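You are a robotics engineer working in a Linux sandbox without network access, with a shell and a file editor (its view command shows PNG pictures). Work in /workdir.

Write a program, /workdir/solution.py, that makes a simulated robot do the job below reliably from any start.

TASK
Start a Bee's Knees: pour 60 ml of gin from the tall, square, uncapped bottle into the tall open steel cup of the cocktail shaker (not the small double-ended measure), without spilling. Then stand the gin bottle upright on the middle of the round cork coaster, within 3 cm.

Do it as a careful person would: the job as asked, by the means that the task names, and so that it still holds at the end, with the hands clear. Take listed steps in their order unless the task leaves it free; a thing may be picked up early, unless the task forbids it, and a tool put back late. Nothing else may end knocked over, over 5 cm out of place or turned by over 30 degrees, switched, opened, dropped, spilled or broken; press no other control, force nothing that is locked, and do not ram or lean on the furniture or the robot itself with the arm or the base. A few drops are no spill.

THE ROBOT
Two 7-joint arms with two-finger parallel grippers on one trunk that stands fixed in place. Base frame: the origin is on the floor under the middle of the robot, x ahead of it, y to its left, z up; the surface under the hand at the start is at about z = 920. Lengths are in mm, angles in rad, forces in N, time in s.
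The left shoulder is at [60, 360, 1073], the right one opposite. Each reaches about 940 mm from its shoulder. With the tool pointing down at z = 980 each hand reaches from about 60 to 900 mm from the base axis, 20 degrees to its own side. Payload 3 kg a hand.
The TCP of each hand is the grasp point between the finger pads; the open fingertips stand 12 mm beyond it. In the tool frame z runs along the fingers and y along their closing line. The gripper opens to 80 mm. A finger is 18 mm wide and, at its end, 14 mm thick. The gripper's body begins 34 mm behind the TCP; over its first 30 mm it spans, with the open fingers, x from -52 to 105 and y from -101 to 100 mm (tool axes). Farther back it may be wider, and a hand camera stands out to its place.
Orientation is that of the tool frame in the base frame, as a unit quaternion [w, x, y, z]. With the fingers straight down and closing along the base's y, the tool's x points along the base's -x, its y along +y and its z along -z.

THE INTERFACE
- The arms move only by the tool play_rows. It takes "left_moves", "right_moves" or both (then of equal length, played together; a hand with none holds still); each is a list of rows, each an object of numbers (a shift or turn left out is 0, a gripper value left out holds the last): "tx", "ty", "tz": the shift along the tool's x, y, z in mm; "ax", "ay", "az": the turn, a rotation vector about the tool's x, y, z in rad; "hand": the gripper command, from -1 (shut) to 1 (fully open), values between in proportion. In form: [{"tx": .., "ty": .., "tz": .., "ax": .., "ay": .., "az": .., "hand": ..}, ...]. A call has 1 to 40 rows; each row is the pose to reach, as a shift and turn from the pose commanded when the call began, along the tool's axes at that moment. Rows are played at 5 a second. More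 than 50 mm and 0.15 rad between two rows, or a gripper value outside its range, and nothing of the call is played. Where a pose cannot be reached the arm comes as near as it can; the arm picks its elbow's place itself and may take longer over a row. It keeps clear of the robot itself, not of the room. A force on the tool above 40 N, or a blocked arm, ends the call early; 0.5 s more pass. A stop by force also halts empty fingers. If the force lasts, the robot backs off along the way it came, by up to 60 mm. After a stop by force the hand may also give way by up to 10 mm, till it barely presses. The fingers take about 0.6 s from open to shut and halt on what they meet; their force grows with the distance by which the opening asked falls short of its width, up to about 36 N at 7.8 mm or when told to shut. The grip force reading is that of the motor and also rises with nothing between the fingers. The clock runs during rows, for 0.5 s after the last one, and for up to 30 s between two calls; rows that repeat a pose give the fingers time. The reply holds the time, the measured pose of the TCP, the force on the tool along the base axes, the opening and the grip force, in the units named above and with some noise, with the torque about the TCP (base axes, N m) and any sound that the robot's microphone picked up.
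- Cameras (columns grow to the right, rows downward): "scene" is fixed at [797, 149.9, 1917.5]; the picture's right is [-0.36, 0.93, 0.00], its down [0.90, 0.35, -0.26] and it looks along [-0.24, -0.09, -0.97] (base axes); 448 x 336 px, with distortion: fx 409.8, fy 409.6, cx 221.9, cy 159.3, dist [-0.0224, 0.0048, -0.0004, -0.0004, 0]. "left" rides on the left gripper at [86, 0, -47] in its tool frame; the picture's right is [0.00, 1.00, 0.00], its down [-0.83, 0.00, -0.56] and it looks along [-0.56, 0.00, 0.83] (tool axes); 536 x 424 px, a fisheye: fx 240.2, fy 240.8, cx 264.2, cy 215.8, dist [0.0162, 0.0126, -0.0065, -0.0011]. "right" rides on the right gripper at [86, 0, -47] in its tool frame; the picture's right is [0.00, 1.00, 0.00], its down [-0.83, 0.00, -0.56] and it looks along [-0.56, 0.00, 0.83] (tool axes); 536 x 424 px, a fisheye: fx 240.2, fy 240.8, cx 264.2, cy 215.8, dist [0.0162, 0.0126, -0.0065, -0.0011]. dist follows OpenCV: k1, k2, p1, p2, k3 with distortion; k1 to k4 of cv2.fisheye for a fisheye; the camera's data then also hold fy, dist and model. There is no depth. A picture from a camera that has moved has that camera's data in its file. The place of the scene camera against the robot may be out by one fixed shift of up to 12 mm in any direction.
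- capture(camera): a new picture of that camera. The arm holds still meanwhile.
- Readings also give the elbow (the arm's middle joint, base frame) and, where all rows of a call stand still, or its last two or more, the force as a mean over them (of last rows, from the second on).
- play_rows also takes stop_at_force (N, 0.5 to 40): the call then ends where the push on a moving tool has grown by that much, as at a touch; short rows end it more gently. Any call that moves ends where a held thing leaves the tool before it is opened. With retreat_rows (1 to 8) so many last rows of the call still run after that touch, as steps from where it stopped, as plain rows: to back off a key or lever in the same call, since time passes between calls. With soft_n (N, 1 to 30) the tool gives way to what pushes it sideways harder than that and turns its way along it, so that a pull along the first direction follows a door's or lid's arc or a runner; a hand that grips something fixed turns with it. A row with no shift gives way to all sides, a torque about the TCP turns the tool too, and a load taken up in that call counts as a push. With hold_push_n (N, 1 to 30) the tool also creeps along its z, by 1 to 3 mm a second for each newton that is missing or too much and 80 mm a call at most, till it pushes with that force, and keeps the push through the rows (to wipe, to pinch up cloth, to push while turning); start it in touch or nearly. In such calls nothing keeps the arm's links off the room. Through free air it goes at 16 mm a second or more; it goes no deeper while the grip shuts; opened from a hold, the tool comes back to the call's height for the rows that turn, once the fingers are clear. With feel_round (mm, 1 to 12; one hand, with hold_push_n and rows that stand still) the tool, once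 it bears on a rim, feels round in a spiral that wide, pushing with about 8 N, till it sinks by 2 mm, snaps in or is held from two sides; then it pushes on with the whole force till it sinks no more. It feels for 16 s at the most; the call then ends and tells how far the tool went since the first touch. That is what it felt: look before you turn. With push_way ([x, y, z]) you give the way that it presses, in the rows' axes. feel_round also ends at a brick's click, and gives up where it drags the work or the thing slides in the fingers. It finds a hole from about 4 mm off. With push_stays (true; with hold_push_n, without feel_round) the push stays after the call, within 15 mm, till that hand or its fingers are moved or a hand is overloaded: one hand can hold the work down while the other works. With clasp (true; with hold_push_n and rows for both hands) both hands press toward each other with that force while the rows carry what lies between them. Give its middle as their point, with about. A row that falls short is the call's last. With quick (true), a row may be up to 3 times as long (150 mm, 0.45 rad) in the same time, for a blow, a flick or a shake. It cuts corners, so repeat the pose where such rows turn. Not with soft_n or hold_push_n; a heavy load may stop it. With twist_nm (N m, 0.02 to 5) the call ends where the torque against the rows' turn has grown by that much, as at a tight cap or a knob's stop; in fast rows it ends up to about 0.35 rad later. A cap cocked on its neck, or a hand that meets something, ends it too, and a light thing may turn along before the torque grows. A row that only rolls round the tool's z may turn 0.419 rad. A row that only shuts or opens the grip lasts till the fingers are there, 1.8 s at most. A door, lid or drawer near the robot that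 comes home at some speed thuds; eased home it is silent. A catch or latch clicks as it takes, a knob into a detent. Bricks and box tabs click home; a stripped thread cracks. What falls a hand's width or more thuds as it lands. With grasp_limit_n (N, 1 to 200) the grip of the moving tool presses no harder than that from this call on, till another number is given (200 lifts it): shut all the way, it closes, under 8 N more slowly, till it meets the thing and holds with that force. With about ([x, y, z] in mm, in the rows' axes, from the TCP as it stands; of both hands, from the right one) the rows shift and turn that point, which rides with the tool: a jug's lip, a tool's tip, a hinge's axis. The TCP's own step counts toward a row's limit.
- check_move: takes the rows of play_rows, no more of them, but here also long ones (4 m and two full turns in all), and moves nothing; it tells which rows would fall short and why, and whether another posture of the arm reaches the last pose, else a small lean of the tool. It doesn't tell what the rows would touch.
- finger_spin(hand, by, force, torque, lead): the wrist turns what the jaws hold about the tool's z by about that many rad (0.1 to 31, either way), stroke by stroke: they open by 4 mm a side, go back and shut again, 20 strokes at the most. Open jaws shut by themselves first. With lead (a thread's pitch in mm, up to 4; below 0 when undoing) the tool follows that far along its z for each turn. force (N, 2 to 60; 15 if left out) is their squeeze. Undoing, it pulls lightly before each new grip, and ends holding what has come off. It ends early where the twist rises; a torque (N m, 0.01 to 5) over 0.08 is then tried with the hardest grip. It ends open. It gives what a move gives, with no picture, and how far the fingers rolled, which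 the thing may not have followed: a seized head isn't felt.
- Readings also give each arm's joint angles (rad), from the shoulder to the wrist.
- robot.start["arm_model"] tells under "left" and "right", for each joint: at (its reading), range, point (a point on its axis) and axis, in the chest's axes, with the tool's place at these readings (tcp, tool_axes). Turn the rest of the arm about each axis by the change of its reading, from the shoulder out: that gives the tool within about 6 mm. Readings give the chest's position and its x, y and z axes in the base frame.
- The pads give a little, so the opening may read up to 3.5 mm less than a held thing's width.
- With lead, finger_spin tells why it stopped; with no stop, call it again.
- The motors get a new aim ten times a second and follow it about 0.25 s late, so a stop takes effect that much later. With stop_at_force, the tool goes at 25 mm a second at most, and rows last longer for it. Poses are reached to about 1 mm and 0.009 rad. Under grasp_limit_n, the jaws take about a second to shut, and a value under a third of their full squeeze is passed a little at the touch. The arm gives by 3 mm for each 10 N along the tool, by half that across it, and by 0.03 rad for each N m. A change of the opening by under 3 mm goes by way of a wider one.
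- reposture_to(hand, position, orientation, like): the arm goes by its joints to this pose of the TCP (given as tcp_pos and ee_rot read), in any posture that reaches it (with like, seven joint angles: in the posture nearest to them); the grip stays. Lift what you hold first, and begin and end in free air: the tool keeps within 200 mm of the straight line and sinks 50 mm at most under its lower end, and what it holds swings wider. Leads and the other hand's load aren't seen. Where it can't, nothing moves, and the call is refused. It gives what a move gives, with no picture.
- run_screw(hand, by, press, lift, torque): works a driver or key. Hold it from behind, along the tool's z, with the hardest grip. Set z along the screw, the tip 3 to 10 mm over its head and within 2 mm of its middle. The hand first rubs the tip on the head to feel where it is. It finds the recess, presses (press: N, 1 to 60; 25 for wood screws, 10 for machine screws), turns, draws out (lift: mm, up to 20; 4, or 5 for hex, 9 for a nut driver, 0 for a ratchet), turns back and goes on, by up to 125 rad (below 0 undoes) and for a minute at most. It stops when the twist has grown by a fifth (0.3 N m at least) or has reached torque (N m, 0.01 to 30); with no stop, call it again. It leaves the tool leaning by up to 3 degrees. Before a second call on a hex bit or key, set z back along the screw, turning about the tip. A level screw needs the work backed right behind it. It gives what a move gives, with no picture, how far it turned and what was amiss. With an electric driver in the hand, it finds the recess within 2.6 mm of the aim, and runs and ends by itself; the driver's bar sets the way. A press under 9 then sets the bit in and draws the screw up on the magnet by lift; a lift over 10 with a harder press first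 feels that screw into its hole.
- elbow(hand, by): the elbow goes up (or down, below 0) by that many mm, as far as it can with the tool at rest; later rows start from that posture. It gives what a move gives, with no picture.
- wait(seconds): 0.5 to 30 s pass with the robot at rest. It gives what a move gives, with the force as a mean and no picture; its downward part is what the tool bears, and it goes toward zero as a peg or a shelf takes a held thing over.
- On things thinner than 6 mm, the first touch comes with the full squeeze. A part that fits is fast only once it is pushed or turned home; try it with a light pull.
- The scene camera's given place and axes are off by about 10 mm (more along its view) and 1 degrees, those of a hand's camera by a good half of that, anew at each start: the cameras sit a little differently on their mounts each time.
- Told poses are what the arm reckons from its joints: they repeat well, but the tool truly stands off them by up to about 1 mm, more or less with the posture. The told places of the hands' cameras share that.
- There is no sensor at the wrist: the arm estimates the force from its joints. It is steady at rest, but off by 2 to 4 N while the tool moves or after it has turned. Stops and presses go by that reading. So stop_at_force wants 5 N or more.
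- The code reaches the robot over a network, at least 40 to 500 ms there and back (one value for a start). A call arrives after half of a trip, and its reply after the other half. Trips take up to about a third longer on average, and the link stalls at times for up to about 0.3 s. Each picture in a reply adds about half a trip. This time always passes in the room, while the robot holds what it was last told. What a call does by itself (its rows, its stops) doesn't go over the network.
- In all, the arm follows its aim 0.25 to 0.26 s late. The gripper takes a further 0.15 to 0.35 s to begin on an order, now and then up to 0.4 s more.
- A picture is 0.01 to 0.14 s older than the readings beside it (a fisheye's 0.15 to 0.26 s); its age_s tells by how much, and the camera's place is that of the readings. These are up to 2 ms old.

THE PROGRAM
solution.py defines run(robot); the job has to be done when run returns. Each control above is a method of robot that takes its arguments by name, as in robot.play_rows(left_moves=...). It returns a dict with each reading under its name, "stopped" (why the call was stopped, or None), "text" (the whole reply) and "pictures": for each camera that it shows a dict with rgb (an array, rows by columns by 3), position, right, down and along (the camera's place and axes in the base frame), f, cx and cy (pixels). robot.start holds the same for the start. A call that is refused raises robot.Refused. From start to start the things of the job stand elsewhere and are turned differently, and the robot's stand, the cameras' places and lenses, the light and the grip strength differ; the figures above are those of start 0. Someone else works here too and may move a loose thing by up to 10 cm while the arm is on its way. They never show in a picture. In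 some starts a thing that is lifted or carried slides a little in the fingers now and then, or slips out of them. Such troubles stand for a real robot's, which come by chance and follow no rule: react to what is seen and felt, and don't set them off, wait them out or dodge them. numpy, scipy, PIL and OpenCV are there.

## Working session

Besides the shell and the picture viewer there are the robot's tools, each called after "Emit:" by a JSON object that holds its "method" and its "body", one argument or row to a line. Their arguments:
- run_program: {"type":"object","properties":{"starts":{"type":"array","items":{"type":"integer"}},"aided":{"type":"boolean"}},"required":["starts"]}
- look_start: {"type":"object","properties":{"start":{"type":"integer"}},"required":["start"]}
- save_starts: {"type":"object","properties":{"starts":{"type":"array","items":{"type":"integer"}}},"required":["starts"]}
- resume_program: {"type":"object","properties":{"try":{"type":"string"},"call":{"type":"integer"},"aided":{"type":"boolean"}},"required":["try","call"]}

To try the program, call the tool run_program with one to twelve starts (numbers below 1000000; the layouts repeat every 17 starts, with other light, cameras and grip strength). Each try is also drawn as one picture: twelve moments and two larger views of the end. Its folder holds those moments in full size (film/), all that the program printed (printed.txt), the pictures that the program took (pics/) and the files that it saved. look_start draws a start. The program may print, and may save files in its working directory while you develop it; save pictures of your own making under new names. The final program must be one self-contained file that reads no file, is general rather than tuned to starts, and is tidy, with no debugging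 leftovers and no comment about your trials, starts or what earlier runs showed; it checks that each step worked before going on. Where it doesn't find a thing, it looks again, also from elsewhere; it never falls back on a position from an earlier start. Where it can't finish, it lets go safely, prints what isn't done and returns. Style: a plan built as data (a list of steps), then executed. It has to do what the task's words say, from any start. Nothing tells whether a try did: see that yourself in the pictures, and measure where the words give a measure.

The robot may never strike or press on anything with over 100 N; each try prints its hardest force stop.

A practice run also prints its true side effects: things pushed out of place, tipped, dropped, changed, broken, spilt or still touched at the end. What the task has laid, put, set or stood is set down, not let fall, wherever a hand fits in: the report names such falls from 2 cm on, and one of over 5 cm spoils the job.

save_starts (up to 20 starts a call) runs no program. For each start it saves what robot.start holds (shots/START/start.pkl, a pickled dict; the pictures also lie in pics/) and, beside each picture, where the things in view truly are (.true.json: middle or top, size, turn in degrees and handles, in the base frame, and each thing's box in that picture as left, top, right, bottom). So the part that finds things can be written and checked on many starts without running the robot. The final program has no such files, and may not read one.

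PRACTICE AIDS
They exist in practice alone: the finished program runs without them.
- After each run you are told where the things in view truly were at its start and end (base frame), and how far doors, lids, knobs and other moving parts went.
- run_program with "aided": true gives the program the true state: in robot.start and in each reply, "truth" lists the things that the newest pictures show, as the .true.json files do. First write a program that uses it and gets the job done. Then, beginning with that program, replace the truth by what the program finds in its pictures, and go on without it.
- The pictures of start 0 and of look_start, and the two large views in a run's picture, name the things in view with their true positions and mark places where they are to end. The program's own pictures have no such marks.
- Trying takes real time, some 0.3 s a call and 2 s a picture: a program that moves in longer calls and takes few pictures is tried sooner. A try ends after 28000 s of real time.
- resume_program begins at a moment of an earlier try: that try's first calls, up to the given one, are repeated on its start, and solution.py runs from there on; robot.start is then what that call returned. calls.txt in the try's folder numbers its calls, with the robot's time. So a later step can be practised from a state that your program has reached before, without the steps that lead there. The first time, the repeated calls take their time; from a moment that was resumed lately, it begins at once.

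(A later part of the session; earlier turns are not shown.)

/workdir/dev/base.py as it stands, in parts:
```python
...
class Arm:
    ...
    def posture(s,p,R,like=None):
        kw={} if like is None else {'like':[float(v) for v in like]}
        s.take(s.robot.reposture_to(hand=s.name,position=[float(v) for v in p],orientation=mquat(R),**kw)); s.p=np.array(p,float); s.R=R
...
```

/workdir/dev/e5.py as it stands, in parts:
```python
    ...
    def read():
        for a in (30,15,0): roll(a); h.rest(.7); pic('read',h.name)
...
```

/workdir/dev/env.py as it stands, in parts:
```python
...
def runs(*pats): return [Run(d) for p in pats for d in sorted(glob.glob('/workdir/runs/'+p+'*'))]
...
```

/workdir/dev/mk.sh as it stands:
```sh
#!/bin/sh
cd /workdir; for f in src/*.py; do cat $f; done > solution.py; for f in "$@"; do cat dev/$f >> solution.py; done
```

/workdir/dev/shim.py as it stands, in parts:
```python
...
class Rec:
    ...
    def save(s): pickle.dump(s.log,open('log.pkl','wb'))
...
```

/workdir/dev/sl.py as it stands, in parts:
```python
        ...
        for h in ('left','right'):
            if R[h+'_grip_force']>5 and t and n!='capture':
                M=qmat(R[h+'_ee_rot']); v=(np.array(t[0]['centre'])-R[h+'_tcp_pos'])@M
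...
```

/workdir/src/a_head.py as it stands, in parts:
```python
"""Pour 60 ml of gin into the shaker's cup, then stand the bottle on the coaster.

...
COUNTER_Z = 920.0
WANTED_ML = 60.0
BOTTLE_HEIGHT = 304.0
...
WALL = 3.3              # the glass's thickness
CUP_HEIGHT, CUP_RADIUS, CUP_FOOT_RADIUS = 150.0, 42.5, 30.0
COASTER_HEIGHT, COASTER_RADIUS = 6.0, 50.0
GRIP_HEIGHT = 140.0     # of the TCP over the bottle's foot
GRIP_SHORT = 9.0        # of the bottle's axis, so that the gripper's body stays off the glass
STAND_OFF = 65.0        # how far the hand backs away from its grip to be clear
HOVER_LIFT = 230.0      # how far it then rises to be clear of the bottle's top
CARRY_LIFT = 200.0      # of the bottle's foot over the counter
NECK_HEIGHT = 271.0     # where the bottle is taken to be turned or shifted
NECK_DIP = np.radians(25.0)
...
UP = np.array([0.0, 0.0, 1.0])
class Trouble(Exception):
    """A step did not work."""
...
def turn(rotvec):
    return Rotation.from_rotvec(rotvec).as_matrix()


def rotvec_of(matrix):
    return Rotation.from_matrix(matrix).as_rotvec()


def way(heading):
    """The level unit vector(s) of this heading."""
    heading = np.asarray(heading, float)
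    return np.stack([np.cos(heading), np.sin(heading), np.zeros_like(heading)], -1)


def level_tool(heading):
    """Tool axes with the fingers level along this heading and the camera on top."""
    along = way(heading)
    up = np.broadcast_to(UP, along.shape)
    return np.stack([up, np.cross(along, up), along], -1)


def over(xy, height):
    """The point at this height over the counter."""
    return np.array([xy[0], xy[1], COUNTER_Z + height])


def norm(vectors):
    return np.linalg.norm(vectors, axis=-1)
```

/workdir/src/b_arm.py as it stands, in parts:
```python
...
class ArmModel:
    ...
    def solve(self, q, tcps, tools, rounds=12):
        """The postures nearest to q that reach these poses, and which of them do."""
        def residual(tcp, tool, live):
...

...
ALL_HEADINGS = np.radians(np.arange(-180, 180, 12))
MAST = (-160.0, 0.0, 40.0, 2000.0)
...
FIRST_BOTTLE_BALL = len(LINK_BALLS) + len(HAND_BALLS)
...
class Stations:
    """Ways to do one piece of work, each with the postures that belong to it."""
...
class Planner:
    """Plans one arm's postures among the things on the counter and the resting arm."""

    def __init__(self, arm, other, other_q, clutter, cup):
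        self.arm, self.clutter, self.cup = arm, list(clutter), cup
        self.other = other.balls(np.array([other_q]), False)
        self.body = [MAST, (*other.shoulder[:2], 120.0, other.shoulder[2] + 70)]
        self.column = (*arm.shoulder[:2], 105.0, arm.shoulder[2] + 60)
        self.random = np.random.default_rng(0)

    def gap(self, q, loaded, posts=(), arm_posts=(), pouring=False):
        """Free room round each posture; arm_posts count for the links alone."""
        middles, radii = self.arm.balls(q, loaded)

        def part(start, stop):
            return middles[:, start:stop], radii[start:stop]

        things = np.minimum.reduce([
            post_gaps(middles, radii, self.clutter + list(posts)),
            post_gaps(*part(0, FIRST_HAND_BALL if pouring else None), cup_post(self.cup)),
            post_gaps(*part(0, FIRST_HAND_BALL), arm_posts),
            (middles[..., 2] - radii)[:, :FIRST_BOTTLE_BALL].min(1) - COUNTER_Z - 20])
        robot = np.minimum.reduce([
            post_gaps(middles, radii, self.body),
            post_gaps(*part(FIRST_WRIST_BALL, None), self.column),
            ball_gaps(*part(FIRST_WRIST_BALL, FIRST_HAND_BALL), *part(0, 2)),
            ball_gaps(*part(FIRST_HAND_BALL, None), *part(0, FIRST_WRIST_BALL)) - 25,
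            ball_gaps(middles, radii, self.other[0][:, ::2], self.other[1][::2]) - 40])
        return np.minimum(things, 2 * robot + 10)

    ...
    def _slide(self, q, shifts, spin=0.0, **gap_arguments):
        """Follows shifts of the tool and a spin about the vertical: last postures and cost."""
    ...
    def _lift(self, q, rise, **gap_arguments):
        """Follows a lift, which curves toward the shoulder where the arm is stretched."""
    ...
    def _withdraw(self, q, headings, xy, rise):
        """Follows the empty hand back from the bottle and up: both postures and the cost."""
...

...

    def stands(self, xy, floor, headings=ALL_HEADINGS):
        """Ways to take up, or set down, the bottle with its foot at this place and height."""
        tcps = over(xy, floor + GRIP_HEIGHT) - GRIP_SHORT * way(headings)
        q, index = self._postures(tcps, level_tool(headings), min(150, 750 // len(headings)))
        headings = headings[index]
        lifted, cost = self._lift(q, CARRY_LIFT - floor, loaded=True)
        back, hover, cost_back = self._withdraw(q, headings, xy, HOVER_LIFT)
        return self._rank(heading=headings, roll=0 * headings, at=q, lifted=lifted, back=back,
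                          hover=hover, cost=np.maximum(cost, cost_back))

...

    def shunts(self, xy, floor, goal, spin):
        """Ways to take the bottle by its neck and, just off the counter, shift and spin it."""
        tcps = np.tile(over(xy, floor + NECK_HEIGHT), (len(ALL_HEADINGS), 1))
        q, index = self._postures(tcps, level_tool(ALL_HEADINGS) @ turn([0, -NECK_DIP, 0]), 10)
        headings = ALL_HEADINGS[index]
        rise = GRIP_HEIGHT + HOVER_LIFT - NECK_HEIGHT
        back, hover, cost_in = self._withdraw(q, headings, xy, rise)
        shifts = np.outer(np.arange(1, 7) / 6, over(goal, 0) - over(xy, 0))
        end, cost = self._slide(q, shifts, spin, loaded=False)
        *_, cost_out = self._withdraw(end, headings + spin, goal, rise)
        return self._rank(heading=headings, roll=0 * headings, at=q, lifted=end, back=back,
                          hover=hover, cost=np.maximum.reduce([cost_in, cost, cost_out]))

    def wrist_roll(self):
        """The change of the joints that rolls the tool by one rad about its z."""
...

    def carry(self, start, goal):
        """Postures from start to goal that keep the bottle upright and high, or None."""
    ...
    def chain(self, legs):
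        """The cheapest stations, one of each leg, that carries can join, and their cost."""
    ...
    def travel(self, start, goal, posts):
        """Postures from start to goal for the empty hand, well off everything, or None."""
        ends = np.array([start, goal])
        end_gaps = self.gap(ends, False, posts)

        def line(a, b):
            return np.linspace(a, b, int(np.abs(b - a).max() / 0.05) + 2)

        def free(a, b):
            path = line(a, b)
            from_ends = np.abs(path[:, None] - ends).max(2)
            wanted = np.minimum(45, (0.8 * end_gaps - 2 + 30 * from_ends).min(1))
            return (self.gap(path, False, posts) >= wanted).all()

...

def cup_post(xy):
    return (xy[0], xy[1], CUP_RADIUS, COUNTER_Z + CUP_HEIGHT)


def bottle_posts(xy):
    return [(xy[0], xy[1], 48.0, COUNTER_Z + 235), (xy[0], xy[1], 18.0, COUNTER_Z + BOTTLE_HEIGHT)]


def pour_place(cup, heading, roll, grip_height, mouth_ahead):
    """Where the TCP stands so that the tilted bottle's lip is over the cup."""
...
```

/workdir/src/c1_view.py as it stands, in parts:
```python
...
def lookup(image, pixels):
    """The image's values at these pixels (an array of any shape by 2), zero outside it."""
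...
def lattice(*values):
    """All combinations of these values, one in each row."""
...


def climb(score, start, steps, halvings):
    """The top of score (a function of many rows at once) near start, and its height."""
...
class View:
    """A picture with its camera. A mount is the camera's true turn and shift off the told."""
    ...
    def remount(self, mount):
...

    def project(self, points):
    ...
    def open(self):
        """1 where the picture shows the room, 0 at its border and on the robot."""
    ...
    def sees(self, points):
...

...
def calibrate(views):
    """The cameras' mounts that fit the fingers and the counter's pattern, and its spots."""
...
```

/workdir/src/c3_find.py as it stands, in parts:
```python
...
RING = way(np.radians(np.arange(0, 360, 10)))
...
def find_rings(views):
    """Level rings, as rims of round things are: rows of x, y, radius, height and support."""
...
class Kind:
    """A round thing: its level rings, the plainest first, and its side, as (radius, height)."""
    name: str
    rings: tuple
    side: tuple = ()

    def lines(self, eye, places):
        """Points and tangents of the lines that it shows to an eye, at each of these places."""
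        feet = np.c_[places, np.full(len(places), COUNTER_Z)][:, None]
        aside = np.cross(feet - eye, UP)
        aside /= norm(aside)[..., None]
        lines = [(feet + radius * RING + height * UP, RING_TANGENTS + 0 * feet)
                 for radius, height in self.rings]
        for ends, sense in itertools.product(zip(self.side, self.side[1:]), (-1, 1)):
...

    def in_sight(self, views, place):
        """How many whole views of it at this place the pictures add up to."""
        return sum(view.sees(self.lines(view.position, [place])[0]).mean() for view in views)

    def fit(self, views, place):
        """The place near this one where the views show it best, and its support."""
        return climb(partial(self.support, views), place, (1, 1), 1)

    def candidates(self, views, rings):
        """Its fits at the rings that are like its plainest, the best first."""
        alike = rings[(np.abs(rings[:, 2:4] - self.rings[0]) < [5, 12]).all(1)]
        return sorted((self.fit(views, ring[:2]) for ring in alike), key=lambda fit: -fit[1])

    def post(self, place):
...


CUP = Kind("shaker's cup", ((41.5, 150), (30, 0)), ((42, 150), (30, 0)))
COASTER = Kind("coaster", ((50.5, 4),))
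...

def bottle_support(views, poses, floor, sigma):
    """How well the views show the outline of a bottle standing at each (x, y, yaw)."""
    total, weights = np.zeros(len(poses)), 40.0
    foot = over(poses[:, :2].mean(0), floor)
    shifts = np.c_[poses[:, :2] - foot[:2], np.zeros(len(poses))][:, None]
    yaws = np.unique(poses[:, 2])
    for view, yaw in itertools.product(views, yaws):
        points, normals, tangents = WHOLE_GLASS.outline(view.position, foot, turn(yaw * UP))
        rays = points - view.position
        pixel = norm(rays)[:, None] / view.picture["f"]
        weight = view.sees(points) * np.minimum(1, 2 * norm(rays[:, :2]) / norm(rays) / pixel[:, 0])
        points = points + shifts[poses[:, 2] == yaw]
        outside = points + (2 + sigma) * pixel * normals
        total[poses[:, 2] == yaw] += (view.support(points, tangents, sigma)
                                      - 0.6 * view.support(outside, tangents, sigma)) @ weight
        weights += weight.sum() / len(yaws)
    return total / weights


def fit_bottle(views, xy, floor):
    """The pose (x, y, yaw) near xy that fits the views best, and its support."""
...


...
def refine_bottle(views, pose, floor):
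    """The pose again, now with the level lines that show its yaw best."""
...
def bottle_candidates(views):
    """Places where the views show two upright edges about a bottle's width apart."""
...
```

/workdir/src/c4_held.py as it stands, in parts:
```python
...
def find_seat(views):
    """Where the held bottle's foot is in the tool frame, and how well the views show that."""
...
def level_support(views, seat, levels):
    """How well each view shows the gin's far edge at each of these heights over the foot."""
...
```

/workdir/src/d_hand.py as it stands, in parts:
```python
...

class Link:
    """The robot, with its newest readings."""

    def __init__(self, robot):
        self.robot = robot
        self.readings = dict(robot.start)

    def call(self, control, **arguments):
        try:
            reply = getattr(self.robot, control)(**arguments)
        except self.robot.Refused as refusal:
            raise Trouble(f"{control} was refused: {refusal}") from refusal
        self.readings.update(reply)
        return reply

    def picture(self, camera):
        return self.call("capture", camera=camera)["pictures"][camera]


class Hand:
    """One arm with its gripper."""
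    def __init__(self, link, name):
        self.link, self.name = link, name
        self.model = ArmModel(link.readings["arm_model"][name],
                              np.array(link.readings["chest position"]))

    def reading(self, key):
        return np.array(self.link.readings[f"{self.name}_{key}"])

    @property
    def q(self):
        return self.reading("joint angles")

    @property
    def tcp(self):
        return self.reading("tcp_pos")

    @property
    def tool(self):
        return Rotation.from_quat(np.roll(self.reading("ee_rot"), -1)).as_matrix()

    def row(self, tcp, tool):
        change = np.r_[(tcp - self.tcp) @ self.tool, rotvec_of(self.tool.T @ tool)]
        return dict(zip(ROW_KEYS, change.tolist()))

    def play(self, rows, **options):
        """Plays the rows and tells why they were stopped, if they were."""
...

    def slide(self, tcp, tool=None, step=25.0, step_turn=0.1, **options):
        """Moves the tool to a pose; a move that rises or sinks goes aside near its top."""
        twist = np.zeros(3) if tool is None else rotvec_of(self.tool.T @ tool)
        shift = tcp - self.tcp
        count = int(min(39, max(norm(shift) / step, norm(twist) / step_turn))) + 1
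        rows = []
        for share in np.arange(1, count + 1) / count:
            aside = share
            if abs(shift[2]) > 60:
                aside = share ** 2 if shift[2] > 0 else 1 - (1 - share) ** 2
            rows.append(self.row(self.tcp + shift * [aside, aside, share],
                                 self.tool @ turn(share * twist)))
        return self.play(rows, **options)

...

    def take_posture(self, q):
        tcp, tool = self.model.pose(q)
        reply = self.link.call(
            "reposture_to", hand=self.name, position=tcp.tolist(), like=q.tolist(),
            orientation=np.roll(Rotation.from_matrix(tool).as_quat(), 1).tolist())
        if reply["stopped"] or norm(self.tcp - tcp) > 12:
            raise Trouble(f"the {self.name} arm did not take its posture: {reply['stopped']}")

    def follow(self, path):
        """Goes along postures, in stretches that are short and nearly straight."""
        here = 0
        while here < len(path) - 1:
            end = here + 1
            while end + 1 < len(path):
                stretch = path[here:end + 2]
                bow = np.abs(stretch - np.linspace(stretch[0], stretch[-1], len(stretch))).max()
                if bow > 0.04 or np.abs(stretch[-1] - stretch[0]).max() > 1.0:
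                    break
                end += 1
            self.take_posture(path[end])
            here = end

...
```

```bash
cd /workdir; cat >> src/c3_find.py <<'E'
def warmth(views, place):
    """How much redder than blue a disc on the counter is, against the pictures' own cast."""
    points = over(place, COASTER_HEIGHT) + np.vstack([radius * RING for radius in (15, 30, 40)])
    red, _, blue = sum(view.sees(points) @ lookup(view.rgb, view.project(points))
                       / view.rgb.mean((0, 1)) for view in views)
    return (red - blue) / (red + blue + 1e-9)


class Bar:
    """What stands on the counter, as a survey's views show it."""

    def __init__(self, views, bare_spots):
        self.views = views
        rings = find_rings(views)
        self.bottle, support = max((fit_bottle(views, xy, floor) for xy in bottle_candidates(views)
                                    for floor in (0, COASTER_HEIGHT)), key=lambda fit: fit[1])
        if support < 0.16:
            raise Trouble("the gin bottle was not found")
        cups = [place for place, support in CUP.candidates(views, rings)
                if support > CUP.least and norm(place - self.bottle[:2]) > 70]
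        coasters = [place for place, support in COASTER.candidates(views, rings)
                    if support > COASTER.least
                    and (warmth(views, place) > 0.12 or norm(place - self.bottle[:2]) < 30)]
        for kind, found in ((CUP, cups), (COASTER, coasters)):
            if not found:
                raise Trouble(f"the {kind.name} was not found")
        self.places = {CUP: cups[0], COASTER: coasters[0]}
        self.bottle = refine_bottle(views, self.bottle, self.floor)
        known = np.array([self.bottle[:2], *self.places.values()])
        posts = [kind.post(place) for kind in BARWARE
                 for place, support in kind.candidates(views, rings) if support > kind.least]
        posts += [(x, y, radius + 2, COUNTER_Z + height + 5)
                  for x, y, radius, height, support in rings if support > 0.25]
        self.clutter = [post for post in posts if norm(known - post[:2]).min() > 25 + post[2]]
        self.ground = cv2.convexHull(np.vstack(
            [bare_spots, *(place + 70 * RING for place in known)]).astype(np.float32))

    @property
    def floor(self):
        """How high over the counter the bottle stands."""
        return COASTER_HEIGHT if self.off_coaster < COASTER_RADIUS else 0.0

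    @property
    def off_coaster(self):
        return norm(self.bottle[:2] - self.places[COASTER])

    def can_stand(self, xy):
        """Whether there is free counter for the bottle at this place."""
        posts = np.array(self.clutter + [kind.post(place) for kind, place in self.places.items()])
        return (cv2.pointPolygonTest(self.ground, tuple(map(float, xy)), True) > 55
                and (norm(posts[:, :2] - xy) - posts[:, 2]).min() > 55)


E
python - <<'E'
p='src/c3_find.py'; s=open(p).read()
s=s.replace('''    name: str
    rings: tuple
''','''    name: str
    least: float            # the support from which on it counts as seen
    rings: tuple
''')
old=s[s.index('    def in_sight('):s.index('    def fit(self')]
s=s.replace(old,'')
s=s.replace('''    def candidates(self''','''    def search(self, views, place):
        """Its best fit within the distance by which someone may have moved it."""
        shifts = lattice(*[np.arange(-120, 121, 3.0)] * 2)
        places = place + shifts[norm(shifts) <= 120]
        starts = [place, *places[np.argsort(-self.support(views, places))[:6]]]
        return max((self.fit(views, start) for start in starts), key=lambda fit: fit[1])

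    def candidates(self''')
old=s[s.index('CUP = Kind('):s.index('def bottle_support(')]
s=s.replace(old,'''CUP = Kind("shaker's cup", 0.15, ((41.5, 150), (30, 0)), ((42, 150), (30, 0)))
CUP_RIM = Kind("rim of the shaker's cup", 0.2, CUP.rings[:1])
COASTER = Kind("coaster", 0.25, ((50.5, 4),))
BARWARE = (Kind("glass", 0.11, ((44, 112), (44, 94), (35, 2))),
           Kind("coupe", 0.11, ((44, 118), (39, 92), (36, 2))),
           Kind("measure", 0.1, ((25, 118), (22, 0)), ((25, 118), (9, 55), (22, 0))),
           Kind("shaker's lid", 0.12, ((17, 72), (41, 26), (44, 6))))


''')
open(p,'w').write(s)

p='src/d_hand.py'; s=open(p).read()
old=s[s.index('    def slide(self'):s.index('    def take_posture(')]
s=s.replace(old,'''    def slide(self, tcp, tool=None, step=25.0, **options):
        """Moves the tool straight to a pose and tells why it was stopped, if it was."""
        twist = np.zeros(3) if tool is None else rotvec_of(self.tool.T @ tool)
        count = int(min(39, max(norm(tcp - self.tcp) / step, norm(twist) / (0.004 * step)))) + 1
        return self.play([self.row(self.tcp + share * (tcp - self.tcp),
                                   self.tool @ turn(share * twist))
                          for share in np.arange(1, count + 1) / count], **options)

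    def move(self, tcp, tool=None, **options):
        """A slide that has to arrive."""
        self.check_arrival(tcp, self.slide(tcp, tool, **options))

    def move_along(self, tcps, tool, **options):
        self.check_arrival(tcps[-1], self.play([self.row(tcp, tool) for tcp in tcps], **options))

    def check_arrival(self, tcp, stopped):
        if stopped or norm(self.tcp - tcp) > 12:
            raise Trouble(f"the {self.name} hand did not arrive: {stopped or 'out of reach'}")

''')
old=s[s.index('    def take_posture('):s.index('    def follow(')]
s=s.replace(old,'''    def take_posture(self, q, halvings=2):
        """Goes to a posture by the joints, in two halves if the whole way is refused."""
        tcp, tool = self.model.pose(q)
        try:
            reply = self.link.call(
                "reposture_to", hand=self.name, position=tcp.tolist(), like=q.tolist(),
                orientation=np.roll(Rotation.from_matrix(tool).as_quat(), 1).tolist())
        except Trouble:
            if not halvings:
                raise
            print("REFUSED", self.q, q)  # DEV
            for part in ((self.q + q) / 2, q):
                self.take_posture(part, halvings - 1)
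        else:
            self.check_arrival(tcp, reply["stopped"])

''')
s=s.replace('''        self.link, self.name = link, name
''','''        self.link, self.name = link, name
        self.loaded = False
''')
s=s.replace('''    def row(self''','''    @property
    def heading(self):
        return np.arctan2(self.tool[1, 2], self.tool[0, 2])

    def balls(self):
        return self.model.balls(self.q[None], self.loaded)

    def row(self''')
s=s.replace('''class Link:''','''def arc(low, high):
    """Points from low to high that go straight up at first and aside near the top."""
    shares = np.linspace(0, 1, 13)[:, None]
    return low + (high - low) * shares ** [2, 2, 1]


class Link:''')
open(p,'w').write(s)

p='src/b_arm.py'; s=open(p).read()
s=s.replace('''    def __init__(self, arm, other, other_q, clutter, cup):
        self.arm, self.clutter, self.cup = arm, list(clutter), cup
        self.other = other.balls(np.array([other_q]), False)
        self.body = [MAST, (*other.shoulder[:2], 120.0, other.shoulder[2] + 70)]
''','''    def __init__(self, arm, other_balls, clutter, cup=None):
        self.arm, self.other, self.clutter, self.cup = arm, other_balls, list(clutter), cup
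        self.cup_posts = [] if cup is None else [(*cup, CUP_RADIUS, COUNTER_Z + CUP_HEIGHT)]
        self.body = [MAST, (*arm.shoulder[:2] * [1, -1], 120.0, arm.shoulder[2] + 70)]
''')
s=s.replace("cup_post(self.cup))","self.cup_posts)")
old=s[s.index('def cup_post('):s.index('def bottle_posts(')]
s=s.replace(old,'')
s=s.replace("(0.8 * end_gaps - 2 + 30 * from_ends)","(end_gaps + 30 * from_ends)")
s=s.replace("""        end_gaps = self.gap(ends, False, posts)
""","""        end_gaps = self.gap(ends, False, posts)
        end_gaps -= 0.2 * np.abs(end_gaps) + 2
""")
s=s.replace("- COUNTER_Z - 20])","- COUNTER_Z - 40])")
s=s.replace('''    def stands(self''','''    def station_at(self, q):
        """The one station at which the arm stands with this posture."""
        tcp, tool = self.arm.pose(q)
        headings = np.arctan2(tool[1, 2:], tool[0, 2:])
        excess = tcp[2] - COUNTER_Z - GRIP_HEIGHT
        lifted, _ = self._lift(q[None], CARRY_LIFT - excess, loaded=True)
        back, hover, _ = self._withdraw(q[None], headings, tcp, HOVER_LIFT - excess)
        return Stations(headings, np.zeros(1), q[None], lifted, back, hover, np.zeros(1))

    def stands(self''')
s=s.replace('''    def shunts(self, xy, floor, goal, spin):
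        """Ways to take the bottle by its neck and, just off the counter, shift and spin it."""''','''    def spins(self, xy, floor, spin):
        """Ways to take the bottle by its neck and spin it by this much where it stands."""''')
s=s.replace('''        shifts = np.outer(np.arange(1, 7) / 6, over(goal, 0) - over(xy, 0))
        end, cost = self._slide(q, shifts, spin, loaded=False)
        *_, cost_out = self._withdraw(end, headings + spin, goal, rise)
''','''        end, cost = self._slide(q, np.zeros((6, 3)), spin, loaded=False)
        *_, cost_out = self._withdraw(end, headings + spin, xy, rise)
''')
open(p,'w').write(s)
p='src/a_head.py'; s=open(p).read()
s=s.replace("CUP_HEIGHT, CUP_RADIUS, CUP_FOOT_RADIUS = 150.0, 42.5, 30.0","ML_PER_MM = 4.64        # of the level in the bottle\nCUP_HEIGHT, CUP_RADIUS = 150.0, 42.5").replace("to be turned or shifted","to be turned")
open(p,'w').write(s)
E
cat > src/e_job.py <<'E'
# ---------------------------------------------------------------- measuring out

class Gauge:
    """Counts the poured gin by the bottle's level, and learns the tilt at which it runs."""

    ML_PER_DEGREE = 60.0    # what has to leave the bottle for that tilt to grow by a degree
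    GAIN, POWER = 11.7, 1.5  # a portion is GAIN * (degrees past that tilt) ** POWER

    def __init__(self):
        self.full = self.level = self.tilt = None
        self.onset = 81.3

    @property
    def poured(self):
        return 0.0 if self.full is None else (self.full - self.level) * ML_PER_MM

    @property
    def done(self):
        return self.poured > WANTED_ML - 2.5

    def likely_levels(self):
        if self.level is None:
            return LEVELS
        return self.level + np.arange(-3 if self.tilt is None else -16, 2, 0.1)

    def _past_onset(self, portion):
        return ((self.poured + portion / 2) / self.ML_PER_DEGREE
                + (portion / self.GAIN) ** (1 / self.POWER))

    def next_tilt(self):
        """The tilt for the next portion, which stays short of what is missing till the last."""
        missing = WANTED_ML - self.poured
        self.tilt = self.onset + self._past_onset(min(missing, 3 + 0.5 * missing))
        if self.tilt > 89:
            raise Trouble("no gin is seen to leave the bottle")
        return np.radians(self.tilt)

    def note(self, level):
        if self.full is None:
            self.full = level
        elif self.tilt is not None:
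            self.onset = self.tilt - self._past_onset(max(0, self.level - level) * ML_PER_MM)
        print("LEVEL", round(level, 1), "tilt", self.tilt, "onset", round(self.onset, 2))  # DEV
        self.level, self.tilt = level, None


# ---------------------------------------------------------------- the job

PARK = np.array([-0.43, -0.23, -0.21, 1.17, 0.24, 2.18, -1.46])
LOOKS = np.array([[0.06, -0.14, 0.19, 1.33, 0.31, 2.32, 0.67],
                  [0.08, 0.07, 0.25, 1.16, -0.19, 1.98, -1.22],
                  [0.02, 0.37, 0.39, 1.0, -0.35, 1.22, -2.77]])
WHOLE_COUNTER = (750.0, 0.0, 520.0, COUNTER_Z + BOTTLE_HEIGHT)
FACES = np.arange(4) * np.pi / 2
SPIN_COST, REGRIP_COST = 3.0, 10.0


class Job:
    """The steps of the plan and what they know."""

    def __init__(self, robot):
        self.link = Link(robot)
        self.hands = [Hand(self.link, name) for name in ("left", "right")]
        self.hand = self.hands[0]           # the one that works
        self.mounts, self.bare_spots = {}, None
        self.bar = None
        self.seat = None                    # of the held bottle's foot, in the tool frame
        self.low = False                    # whether the empty hand is down by the bottle
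        self.gauge = Gauge()
        self.random = np.random.default_rng(0)

    # ---- looking

    def view(self, camera):
        balls = []
        for hand in self.hands:
            middles, radii = hand.balls()
            balls += list(zip(middles[0], radii))[FIRST_BOTTLE_BALL * (hand.name == camera):]
        return View(camera, self.link.picture(camera), self.mounts.get(camera, np.zeros(6)), balls)

    def glance(self):
        self.hand.rest(0.5)
        return [self.view(camera) for camera in ("left", "right", "scene")]

    def close_view(self):
        """What the working hand's camera shows, the held bottle included."""
        self.hand.rest(0.7)
        return View(self.hand.name, self.link.picture(self.hand.name), self.mounts[self.hand.name])

    def look_round(self, hand):
        """Views of the counter by an empty hand, from somewhat other places each time."""
        views = []
        for q in LOOKS + self.random.uniform(-0.08, 0.08, LOOKS.shape):
            if self.planner(hand).gap(q[None], False)[0] > 45:
                self.travel(hand, q)
                hand.rest(0.5)
                views.append(self.view(hand.name))
        self.travel(hand, PARK)
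        return views

    def see_bottle(self, views):
        """Makes sure that the bottle still stands where it stood."""
        pose, support = climb(partial(bottle_support, views, floor=self.bar.floor, sigma=1.5),
                              self.bar.bottle, (1, 1, 0), 1)
        print("SEE", pose - self.bar.bottle, round(support, 2))  # DEV
        if support < 0.1 or norm(pose - self.bar.bottle) > 7:
            raise Trouble("the bottle is no longer where it stood")
        return views

    def has_moved(self, kind):
        """Looks whether a thing has left its place, and notes the new one if so."""
        old, views = self.bar.places[kind], self.glance()
        place, support = kind.search(views, old)
        print("AGAIN", kind.name, place - old, round(support, 2))  # DEV
        if support > kind.least and norm(place - old) < 8:
            return False
        place, support = kind.search(views + self.look_round(self.other(self.hand)), old)
        print("AGAIN2", kind.name, place - old, round(support, 2))  # DEV
        if support < kind.least:
            raise Trouble(f"the {kind.name} is no longer seen")
        self.bar.places[kind] = place
        return norm(place - old) > 8

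    def see_seat(self, views=None):
        """Finds how the bottle sits in the fingers, and tells whether that will do."""
        width = self.hand.reading("width")
        if width < 60:
            raise Trouble("the bottle is not in the fingers")
        seat, support = find_seat(views or [self.close_view()])
        print("SEAT", seat, round(support, 2), width, self.hand.reading("grip_force"))  # DEV
        if support > 0.12:
            self.seat = seat
        highest = min(GRIP_HEIGHT + 22, 115 + 1.6 * max(self.hand.reading("grip_force"), 20))
        return support > 0.12 and width < 75.6 and -seat[0] < highest

    def see_level(self, views):
        """Notes the gin's level, and tells whether the views showed it plainly."""
        levels = self.gauge.likely_levels()
        supports = level_support(views, self.seat, levels).mean(0)
        level = levels[supports.argmax()]
        rival = supports[np.abs(levels - level) > 3].max(initial=0)
        print("READ", round(level, 1), round(supports.max(), 2), round(rival, 2))  # DEV
        if supports.max() < max(0.12, 1.1 * rival):
            return False
        self.gauge.note(level)
        return True

    # ---- choosing

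    def other(self, hand):
        return self.hands[hand is self.hands[0]]

    def planner(self, hand):
        if self.bar is None:
            return Planner(hand.model, self.other(hand).balls(), [WHOLE_COUNTER])
        return Planner(hand.model, self.other(hand).balls(), self.bar.clutter, self.bar.places[CUP])

    def legs_ahead(self, planner):
        """The stations that the bottle has yet to visit."""
        pours = [] if self.gauge.done else [planner.pours(self.bar.can_stand)]
        return pours + [planner.stands(self.bar.places[COASTER], COASTER_HEIGHT)]

    def grips(self, headings):
        """Each hand's best ways to take the bottle at such headings: cost, hand, station."""
        for hand in self.hands:
            planner = self.planner(hand)
            legs = [planner.stands(self.bar.bottle, self.bar.floor, headings),
                    *self.legs_ahead(planner)]
            for part, extra in ((legs, 0), (legs[:-1], REGRIP_COST)):
                stations, cost = planner.chain(part)
                if stations:
                    yield cost + extra, hand, stations[0]

    def next_station(self):
        """Where the held bottle goes next, or None if this grip does not get it there."""
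        planner = self.planner(self.hand)
        legs = [planner.station_at(self.hand.q), *self.legs_ahead(planner)]
        (whole, cost), (first, first_cost) = planner.chain(legs), planner.chain(legs[:2])
        stations = whole if cost < first_cost + REGRIP_COST else first
        return stations[1] if stations else None

    def resting_station(self):
        """Where to stand the held bottle so that a new grip gets it to the coaster."""
        spots = self.hand.tcp[:2] + lattice(*[np.arange(-300, 301, 75)] * 2)
        spots = [spot for spot in spots[np.argsort(norm(spots - self.hand.tcp[:2]))]
                 if self.bar.can_stand(spot)]
        own, choices = self.planner(self.hand), []
        for hand in self.hands:
            planner = Planner(hand.model, self.other(hand).model.balls(PARK[None], False),
                              self.bar.clutter, self.bar.places[CUP])
            ends = planner.stands(self.bar.places[COASTER], COASTER_HEIGHT)
            for spot in spots[:14]:
                onward, cost = planner.chain([planner.stands(spot, 0), ends])
                headings = onward[0].heading + FACES if onward else ALL_HEADINGS
                stations, own_cost = own.chain([own.station_at(self.hand.q),
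                                                own.stands(spot, 0, headings)])
                if stations:
                    choices.append((own_cost + min(cost, 100), stations[1]))
        if not choices:
            raise Trouble("there is no free place to stand the bottle")
        return min(choices, key=lambda choice: choice[0])[1]

    # ---- handling

    def travel(self, hand, goal):
        """Takes an empty hand to a posture, over anywhere the bottle may have been put."""
        posts = [] if self.bar is None or self.hand.loaded else [
            (*self.bar.bottle[:2], 150.0, COUNTER_Z + BOTTLE_HEIGHT)]
        path = self.planner(hand).travel(hand.q, goal, posts)
        if path is None and posts:
            print("TIGHT TRAVEL")  # DEV
            path = self.planner(hand).travel(hand.q, goal, bottle_posts(self.bar.bottle))
        if path is None:
            raise Trouble(f"the {hand.name} arm has no free way")
        hand.follow(path)

    def approach(self, station):
        """Brings the open hand down in front of the bottle, looking at it on the way."""
        self.travel(self.hand, station.hover)
        views = self.see_bottle(self.glance())
        back, tool = self.hand.model.pose(station.back)
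        self.low = True
        for tcps in np.array_split(arc(back, self.hand.tcp)[-2::-1], 2):
            self.hand.move_along(tcps, tool, stop_at_force=10)
            views += self.see_bottle([self.close_view()])
        self.bar.bottle = refine_bottle(self.bar.views + views, self.bar.bottle, self.bar.floor)
        print("REFINED", self.bar.bottle, "drift", self.hand.q - station.back)  # DEV

    def grasp(self, heading):
        """Shuts the fingers on the bottle's body and lifts it a little, till it sits well."""
        hand, tool = self.hand, level_tool(heading)
        tcp = over(self.bar.bottle, self.bar.floor + GRIP_HEIGHT) - GRIP_SHORT * way(heading)
        for _ in range(3):
            hand.move(tcp, tool, step=5, stop_at_force=10)
            hand.grip(-1)
            hand.loaded, self.seat = True, np.array([-GRIP_HEIGHT, 0, GRIP_SHORT])
            hand.move(tcp + 18 * UP, tool, step=4)
            if self.see_seat() and -self.seat[0] < GRIP_HEIGHT + 7:
                return
            self.set_down(self.bar.floor)
        raise Trouble("the bottle does not sit well in the fingers")

    def set_down(self, floor):
        """Lowers the held bottle till the counter bears it, and opens the fingers."""
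        hand, touched_at = self.hand, np.inf
        for _ in range(6):
            clearance = hand.tcp[2] + self.seat[0] - COUNTER_Z - floor
            if hand.slide(hand.tcp - (max(clearance, 0) + 6) * UP, level_tool(hand.heading),
                          step=2, stop_at_force=6):
                clearance = hand.tcp[2] + self.seat[0] - COUNTER_Z - floor
                print("TOUCH", round(clearance, 1))  # DEV
                if clearance < 3 or touched_at - clearance < 2:
                    break
                touched_at = clearance
        self.bar.bottle = np.r_[(hand.tcp + hand.tool @ self.seat)[:2], hand.heading]
        hand.grip(1)
        hand.loaded = False

    def lift(self):
        """Raises the held bottle to the height at which it is carried."""
        lifted = self.planner(self.hand).station_at(self.hand.q).lifted[0]
        high = self.hand.model.pose(lifted)[0]
        if norm(high - self.hand.tcp) > 10:
            self.hand.move_along(arc(self.hand.tcp, high)[1:], level_tool(self.hand.heading))
        print("LIFTED drift", self.hand.q - lifted)  # DEV

    def carry_over(self, station):
        path = self.planner(self.hand).carry(self.hand.q, station.lifted)
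        if path is None:
            raise Trouble("there is no way to carry the bottle")
        self.hand.follow(path)

    def sink(self, tcp, tool):
        self.hand.move_along(arc(tcp, self.hand.tcp)[-2::-1], tool, stop_at_force=10)

    def sink_to_stand(self, station):
        """Brings the bottle down to a little over the place where it is to stand."""
        self.see_seat()
        tcp, tool = self.hand.model.pose(station.at)
        self.sink(tcp + tool @ ([18 - GRIP_HEIGHT, 0, GRIP_SHORT] - self.seat), tool)

    def withdraw(self):
        """Takes the open hand back from the bottle, up and away."""
        hand = self.hand
        if self.low:
            station = self.planner(hand).station_at(hand.q)[0]
            ahead = (self.bar.bottle[:2] - hand.tcp[:2]) @ way(hand.heading)[:2]
            if ahead < STAND_OFF:
                hand.move(hand.tcp - (STAND_OFF + 5 - ahead) * way(hand.heading), step=8)
            hand.move_along(arc(hand.tcp, hand.model.pose(station.hover)[0])[1:], hand.tool)
            self.low = False
        self.travel(hand, PARK)

    def go_to_cup(self):
        """Brings the bottle beside the cup and gives the station there."""
        for _ in range(3):
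            self.lift()
            station = self.next_station()
            if station is None:
                raise Trouble("this grip does not get the bottle to the cup")
            print("POUR AT", np.degrees(station.heading), station.roll, station.cost, station.at)  # DEV
            self.carry_over(station)
            if not self.has_moved(CUP):
                self.see_seat()
                self.sink(self.pour_tcp(station), level_tool(station.heading))
                return station
        raise Trouble("the shaker's cup does not stay in place")

    def pour_tcp(self, station):
        return pour_place(self.bar.places[CUP], station.heading, station.roll,
                          -self.seat[0], self.seat[2])

    def roll_to(self, station, degrees):
        """Tilts the bottle toward the cup by the wrist alone."""
        q, reached = self.hand.model.solve(station.at[None], self.pour_tcp(station)[None],
                                           level_tool(station.heading)[None])
        if not reached[0]:
            raise Trouble("the place to pour from is out of reach")
        self.hand.take_posture(q[0] + station.roll * np.radians(degrees)
                               * self.planner(self.hand).wrist_roll())

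    def tip(self, station):
        """Pours one portion."""
        tilt = self.gauge.next_tilt()
        self.roll_to(station, 76)
        rest = float(station.roll * (tilt - np.arccos(self.hand.tool[2, 0])))
        stopped = self.hand.play([{"az": share * rest}
                                  for share in (0.5, 1, 1, 1, 1, 1, 1, 0.4, -0.2, -0.6)])
        if stopped:
            raise Trouble(f"the pour was stopped: {stopped}")

    def let_go(self):
        """Stands a held bottle on free counter and clears the hand."""
        hand = self.hand
        if hand.loaded and hand.reading("width") > 10:
            hand.move(hand.tcp, level_tool(hand.heading))
            foot = (hand.tcp + hand.tool @ self.seat)[:2]
            if norm(foot - self.bar.bottle[:2]) > 10 and not self.bar.can_stand(foot):
                self.stand_aside()
            self.set_down(0)
        hand.grip(1)
        hand.loaded = False
        self.withdraw()

    def stand_aside(self):
        self.lift()
        station = self.resting_station()
        self.carry_over(station)
        self.sink_to_stand(station)

    # ---- the steps

    def survey(self):
        for hand in self.hands:
            self.travel(hand, PARK)
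        views = [view for hand in self.hands for view in self.look_round(hand)] + self.glance()
        if not self.mounts:
            self.mounts, self.bare_spots = calibrate(views)
            for view in views:
                view.remount(self.mounts[view.camera])
        self.bar = Bar(views, self.bare_spots)
        print("BAR", self.bar.bottle, *self.bar.places.values(), len(self.bar.clutter))  # DEV

    def spin_bottle(self):
        bar, choices = self.bar, []
        as_it_stands = min([np.inf] + [grip[0] for grip in self.grips(bar.bottle[2] + FACES)])
        if as_it_stands < SPIN_COST:
            return
        for (cost, _, grip), hand in itertools.product(self.grips(ALL_HEADINGS), self.hands):
            spin = (grip.heading - bar.bottle[2] + np.pi / 4) % (np.pi / 2) - np.pi / 4
            ways = self.planner(hand).spins(bar.bottle, bar.floor, spin)
            if len(ways) and cost + SPIN_COST + ways.cost[0] < as_it_stands:
                choices.append((cost + ways.cost[0], hand, ways[0], spin))
        if not choices:
            return
        _, self.hand, station, spin = min(choices, key=lambda choice: choice[0])
        print("SPIN", self.hand.name, np.degrees([station.heading, spin]), as_it_stands)  # DEV
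        self.approach(station)
        hand, tcp = self.hand, over(bar.bottle, bar.floor + NECK_HEIGHT)
        tool = hand.model.pose(station.at)[1]
        hand.move(tcp, tool, step=5, stop_at_force=10)
        hand.grip(-1)
        print("NECK", hand.reading("width"))  # DEV
        if not 22 < hand.reading("width") < 34:
            raise Trouble("the fingers missed the bottle's neck")
        hand.move(tcp + 7 * UP, tool, step=2)
        hand.move(tcp + 7 * UP, turn(spin * UP) @ tool, step=10)
        hand.slide(tcp, step=2, stop_at_force=10)
        self.let_go()
        self.survey()

    def take_bottle(self):
        grips = list(self.grips(self.bar.bottle[2] + FACES))
        if not grips:
            raise Trouble("no hand can take the bottle as it stands")
        _, self.hand, station = min(grips, key=lambda grip: grip[0])
        print("TAKE", self.hand.name, np.degrees(station.heading), [g[0] for g in grips])  # DEV
        face = station.heading - self.bar.bottle[2]
        self.approach(station)
        heading = self.bar.bottle[2] + face
        self.hand.move(over(self.bar.bottle, self.bar.floor + GRIP_HEIGHT)
                       - STAND_OFF * way(heading), level_tool(heading), step=5)
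        self.grasp(heading)

    def pour(self):
        if self.gauge.done:
            return
        station = self.go_to_cup()
        for _ in range(14):
            views = []
            for degrees in (30, 15, 0):
                self.roll_to(station, degrees)
                views.append(self.close_view())
            if not self.see_seat(views):
                if not self.bar.can_stand(self.hand.tcp[:2]):
                    raise Trouble("the bottle has slid in the fingers")
                self.set_down(0)
                self.grasp(station.heading)
                self.roll_to(station, 0)
            elif not self.see_level(views):
                continue
            elif self.gauge.done:
                return
            elif self.cup_is_beside(views[-1]) or not self.has_moved(CUP):
                self.tip(station)
            else:
                station = self.go_to_cup()
        raise Trouble("the amount could not be measured out")

    def cup_is_beside(self, view):
        place, support = CUP_RIM.search([view], self.bar.places[CUP])
        print("RIM", place - self.bar.places[CUP], round(support, 2))  # DEV
        return support > CUP_RIM.least and norm(place - self.bar.places[CUP]) < 8

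    def change_grip(self):
        self.lift()
        if self.next_station() is None:
            self.stand_aside()
            self.let_go()
            self.survey()
            self.take_bottle()

    def stand_on_coaster(self):
        for _ in range(3):
            self.lift()
            station = self.next_station()
            if station is None:
                raise Trouble("this grip does not get the bottle to the coaster")
            self.carry_over(station)
            if self.has_moved(COASTER):
                continue
            self.sink_to_stand(station)
            if not self.has_moved(COASTER):
                self.set_down(COASTER_HEIGHT)
                self.withdraw()
                return
        raise Trouble("the coaster does not stay in place")

    def inspect(self):
        self.survey()
        if self.bar.off_coaster > 20:
            raise Trouble("the bottle is not on the middle of the coaster")


PLAN = [
    ("look over the bar", Job.survey),
    ("turn the bottle if no hand can take it well", Job.spin_bottle),
    ("take the bottle", Job.take_bottle),
    ("pour the gin into the shaker's cup", Job.pour),
    ("change the grip if the coaster needs another", Job.change_grip),
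    ("stand the bottle on the coaster", Job.stand_on_coaster),
    ("see that it stands there", Job.inspect),
]
ATTEMPTS = 7


def run(robot):
    job = Job(robot)
    robot.job = job  # DEV
    for _ in range(ATTEMPTS):
        left = list(PLAN)
        try:
            while left:
                left[0][1](job)
                left.pop(0)
            print(f"Done: {job.gauge.poured:.0f} ml poured, and the bottle stands "
                  f"{job.bar.off_coaster:.0f} mm from the coaster's middle.")
            return
        except Trouble as trouble:
            print(f"Could not {left[0][0]}: {trouble}.")
        try:
            job.let_go()
        except Trouble as trouble:
            print(f"Could not clear the hand: {trouble}.")
            break
    print(f"Not done, with {job.gauge.poured:.0f} ml poured:", "; ".join(name for name, _ in left))
E
cat > dev/wrap.py <<'E'

_run=run
def run(robot):
    import builtins,traceback
    robot=Rec(robot); _p=builtins.print
    def tprint(*a):
        t=next((r['time'] for n,k,r in robot.log[::-1] if 'time' in r),0); x=[]
        b=robot.T.get('gin bottle')
        if b and a[0]=='SEAT': h=robot.job.hand; x=['true',(np.array(b['centre'])-h.tcp)@h.tool-[152,0,0]]
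        if b and a[0] in('REFINED','BAR'): p=robot.job.bar.bottle; x=['err',np.r_[p[:2]-b['centre'][:2],(np.degrees(p[2])-b['yaw']+45)%90-45].round(1)]
        _p(len(robot.log)-1,'%.0fs'%t,*[v.round(2) if isinstance(v,(np.ndarray,np.floating)) else v for v in (*a,*x)])
    globals()['print']=tprint
    try: _run(robot)
    except Exception: _p(traceback.format_exc())
    finally:
        robot.save(); j=robot.job; pickle.dump((j.mounts,j.bare_spots,j.bar and j.bar.clutter),open('cal.pkl','wb'))
E
dev/mk.sh shim.py wrap.py; python -c "import solution"
```

```text
(no output)
```

Emit:
{"method": "run_program", "body": {
  "starts": [39],
  "aided": true
}}

```text
start 39: the program ran to its end; ended at 63 s after 39 calls; force stops 0; side effects: none; picture: runs/010_start39/film.png
truly, at the start (base frame, mm): gin bottle middle [787.0, 106.0, 1072.0], turned -29.0 degrees; cocktail shaker middle [524.0, 97.0, 995.0], turned -176.0 degrees; coaster middle [679.0, -97.0, 923.0], turned 157.0 degrees; jigger middle [515.0, 285.0, 978.0], turned -90.0 degrees; cocktail glass middle [456.0, -206.0, 979.0], turned -90.0 degrees; shaker lid middle [653.0, 260.0, 956.0], turned -90.0 degrees; coupe glass middle [385.0, -305.0, 979.0], turned -90.0 degrees
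truly, at the end (base frame, mm): gin bottle middle [787.0, 106.0, 1072.0], turned -29.0 degrees; cocktail shaker middle [524.0, 97.0, 995.0], turned -176.0 degrees; coaster middle [679.0, -97.0, 923.0], turned 157.0 degrees
Traceback (most recent call last):
  File "solution.py", line 1693, in run
    try: _run(robot)
         ~~~~^^^^^^^
  File "solution.py", line 1650, in run
    left[0][1](job)
    ~~~~~~~~~~^^^^^
  File "solution.py", line 1527, in survey
    self.bar = Bar(views, self.bare_spots)
               ~~~^^^^^^^^^^^^^^^^^^^^^^^^
  File "solution.py", line 971, in __init__
    [bare_spots, *(place + 70 * RING for place in known)]).astype(np.float32))
    ^^^^^^^^^^^^^^^^^^^^^^^^^^^^^^^^^^^^^^^^^^^^^^^^^^^^^
  File "solution.py", line 971, in <genexpr>
    [bare_spots, *(place + 70 * RING for place in known)]).astype(np.float32))
                   ~~~~~~^~~~~~~~~~~
ValueError: operands could not be broadcast together with shapes (2,) (36,3)
```

```bash
cd /workdir; sed -i 's/place + 70 \* RING for/place + 70 * RING[:, :2] for/' src/c3_find.py; dev/mk.sh shim.py wrap.py
```

```text
(no output)
```

Emit:
{"method": "run_program", "body": {
  "starts": [39],
  "aided": true
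}}

```text
start 39: the program ran to its end; ended at 305 s after 167 calls; force stops 0; side effects: none; picture: runs/011_start39/film.png
truly, at the start (base frame, mm): gin bottle middle [787.0, 106.0, 1072.0], turned -29.0 degrees; cocktail shaker middle [524.0, 97.0, 995.0], turned -176.0 degrees; coaster middle [679.0, -97.0, 923.0], turned 157.0 degrees; jigger middle [515.0, 285.0, 978.0], turned -90.0 degrees; cocktail glass middle [456.0, -206.0, 979.0], turned -90.0 degrees; shaker lid middle [653.0, 260.0, 956.0], turned -90.0 degrees; coupe glass middle [385.0, -305.0, 979.0], turned -90.0 degrees
truly, at the end (base frame, mm): gin bottle middle [678.0, -99.0, 1078.0], turned -8.0 degrees; cocktail shaker middle [524.0, 97.0, 995.0], turned -176.0 degrees; coaster middle [679.0, -97.0, 923.0], turned 157.0 degrees
truly, parts that move: middle bar drawer slides from 0 (shut) to 320 (open) mm: 0 at the start, 0 to 0 on the way, 0 at the end
39 62s BAR [786.4  104.     1.12] [523.   95.5] [678.  -98.5] 53 err [-0.6 -2.   3.4]
39 62s TAKE right 64.45 [np.float64(0.6272410845681363), np.float64(10.444099528656222)]
39 62s REFUSED [-0.45 -0.23 -0.19  1.17  0.25  2.18 -1.47] [-0.32 -0.05  0.13  1.37  0.87  1.58 -0.47]
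47 96s SEE [-1.5 -1.5  0. ] 0.25
50 106s SEE [0. 2. 0.] 0.29
53 113s SEE [0.  2.5 0. ] 0.29
53 113s REFINED [786.2 104.8   1.1] drift [ 0.   -0.   -0.    0.    0.   -0.01 -0.  ] err [-0.8 -1.2  1.7]
59 125s SEAT [-139.7    0.    11. ] 0.19 75.0 34.3 true [-140.39    0.52   10.37]
60 129s LIFTED drift [ 0.   -0.    0.   -0.    0.01 -0.   -0.  ]
60 129s POUR AT 72.0 -1.0 0.39 [-0.14  0.44  0.64  1.84  1.93  0.84  0.69]
65 133s AGAIN shaker's cup [1.  0.5] 0.32
67 136s SEAT [-139.7    0.    11. ] 0.24 75.0 33.9 true [-140.29   -0.13   10.77]
77 154s SEAT [-139.2    0.1   11.4] 0.2 75.0 33.5 true [-140.      0.25   10.91]
77 154s READ 183.2 0.28 0.15
77 154s LEVEL 183.2 tilt None onset 81.3
77 154s RIM [2.  1.5] 0.59
88 172s SEAT [-139.4    0.3   11.5] 0.21 75.0 34.3 true [-140.1     0.54   10.46]
88 172s READ 174.7 0.33 0.17
88 172s LEVEL 174.7 tilt 83.57 onset 80.99
88 172s RIM [2.  1.5] 0.59
99 190s SEAT [-139.2    0.4   11.6] 0.21 75.0 33.8 true [-140.5     0.31   10.4 ]
99 190s READ 172.6 0.37 0.23
99 190s LEVEL 172.6 tilt 82.85 onset 81.23
99 190s RIM [2.  1.5] 0.59
110 208s SEAT [-139.7    0.3   11.5] 0.21 75.0 33.7 true [-141.1     0.54   10.46]
110 208s READ 170.6 0.39 0.18
110 208s LEVEL 170.6 tilt 82.92 onset 81.16
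111 212s LIFTED drift [ 0.01 -0.   -0.01  0.    0.    0.   -0.  ]
111 212s LIFTED drift [ 0. -0. -0. -0. -0. -0.  0.]
116 216s AGAIN coaster [ 0.5 -2.5] 0.51
118 220s SEAT [-139.6    0.2   11.6] 0.24 75.0 34.0 true [-140.59    0.33   11.09]
123 230s AGAIN coaster [ 0.5 -1.5] 0.41
124 235s TOUCH 0.9
166 304s BAR [ 676.8  -100.2     1.42] [523.5  96. ] [678.5 -98. ] 55 err [-1.2 -1.2 -0.8]
166 304s Done: 58 ml poured, and the bottle stands 3 mm from the coaster's middle.
```

```bash
cd /workdir; cat > dev/e6.py <<'E'

def heights(self):
    h=self.hand; st=self.go_to_cup(); G=GRIP_HEIGHT
    for g in (134,147,154,161,140):
        self.set_down(0); t=over(self.bar.bottle,g)-GRIP_SHORT*way(st.heading); h.move(t,level_tool(st.heading),step=5); h.grip(-1); h.loaded=True; self.seat=np.array([-g,0,GRIP_SHORT]); h.move(t+18*UP,step=4)
        V=[]
        for a in (30,15,0): self.roll_to(st,a); V.append(self.close_view())
        self.see_seat(V); self.see_level(V); self.gauge=Gauge()
    self.bar.places[CUP]=self.bar.places[CUP]-90*way(st.heading)[:2]
    self.has_moved=lambda k:False; self.go_to_cup=lambda:st; self.roll_to(st,0)
    self.pour(); self.let_go()
PLAN[3:]=[('heights',heights)]; ATTEMPTS=1
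E
dev/mk.sh shim.py e6.py wrap.py
```

```text
(no output)
```

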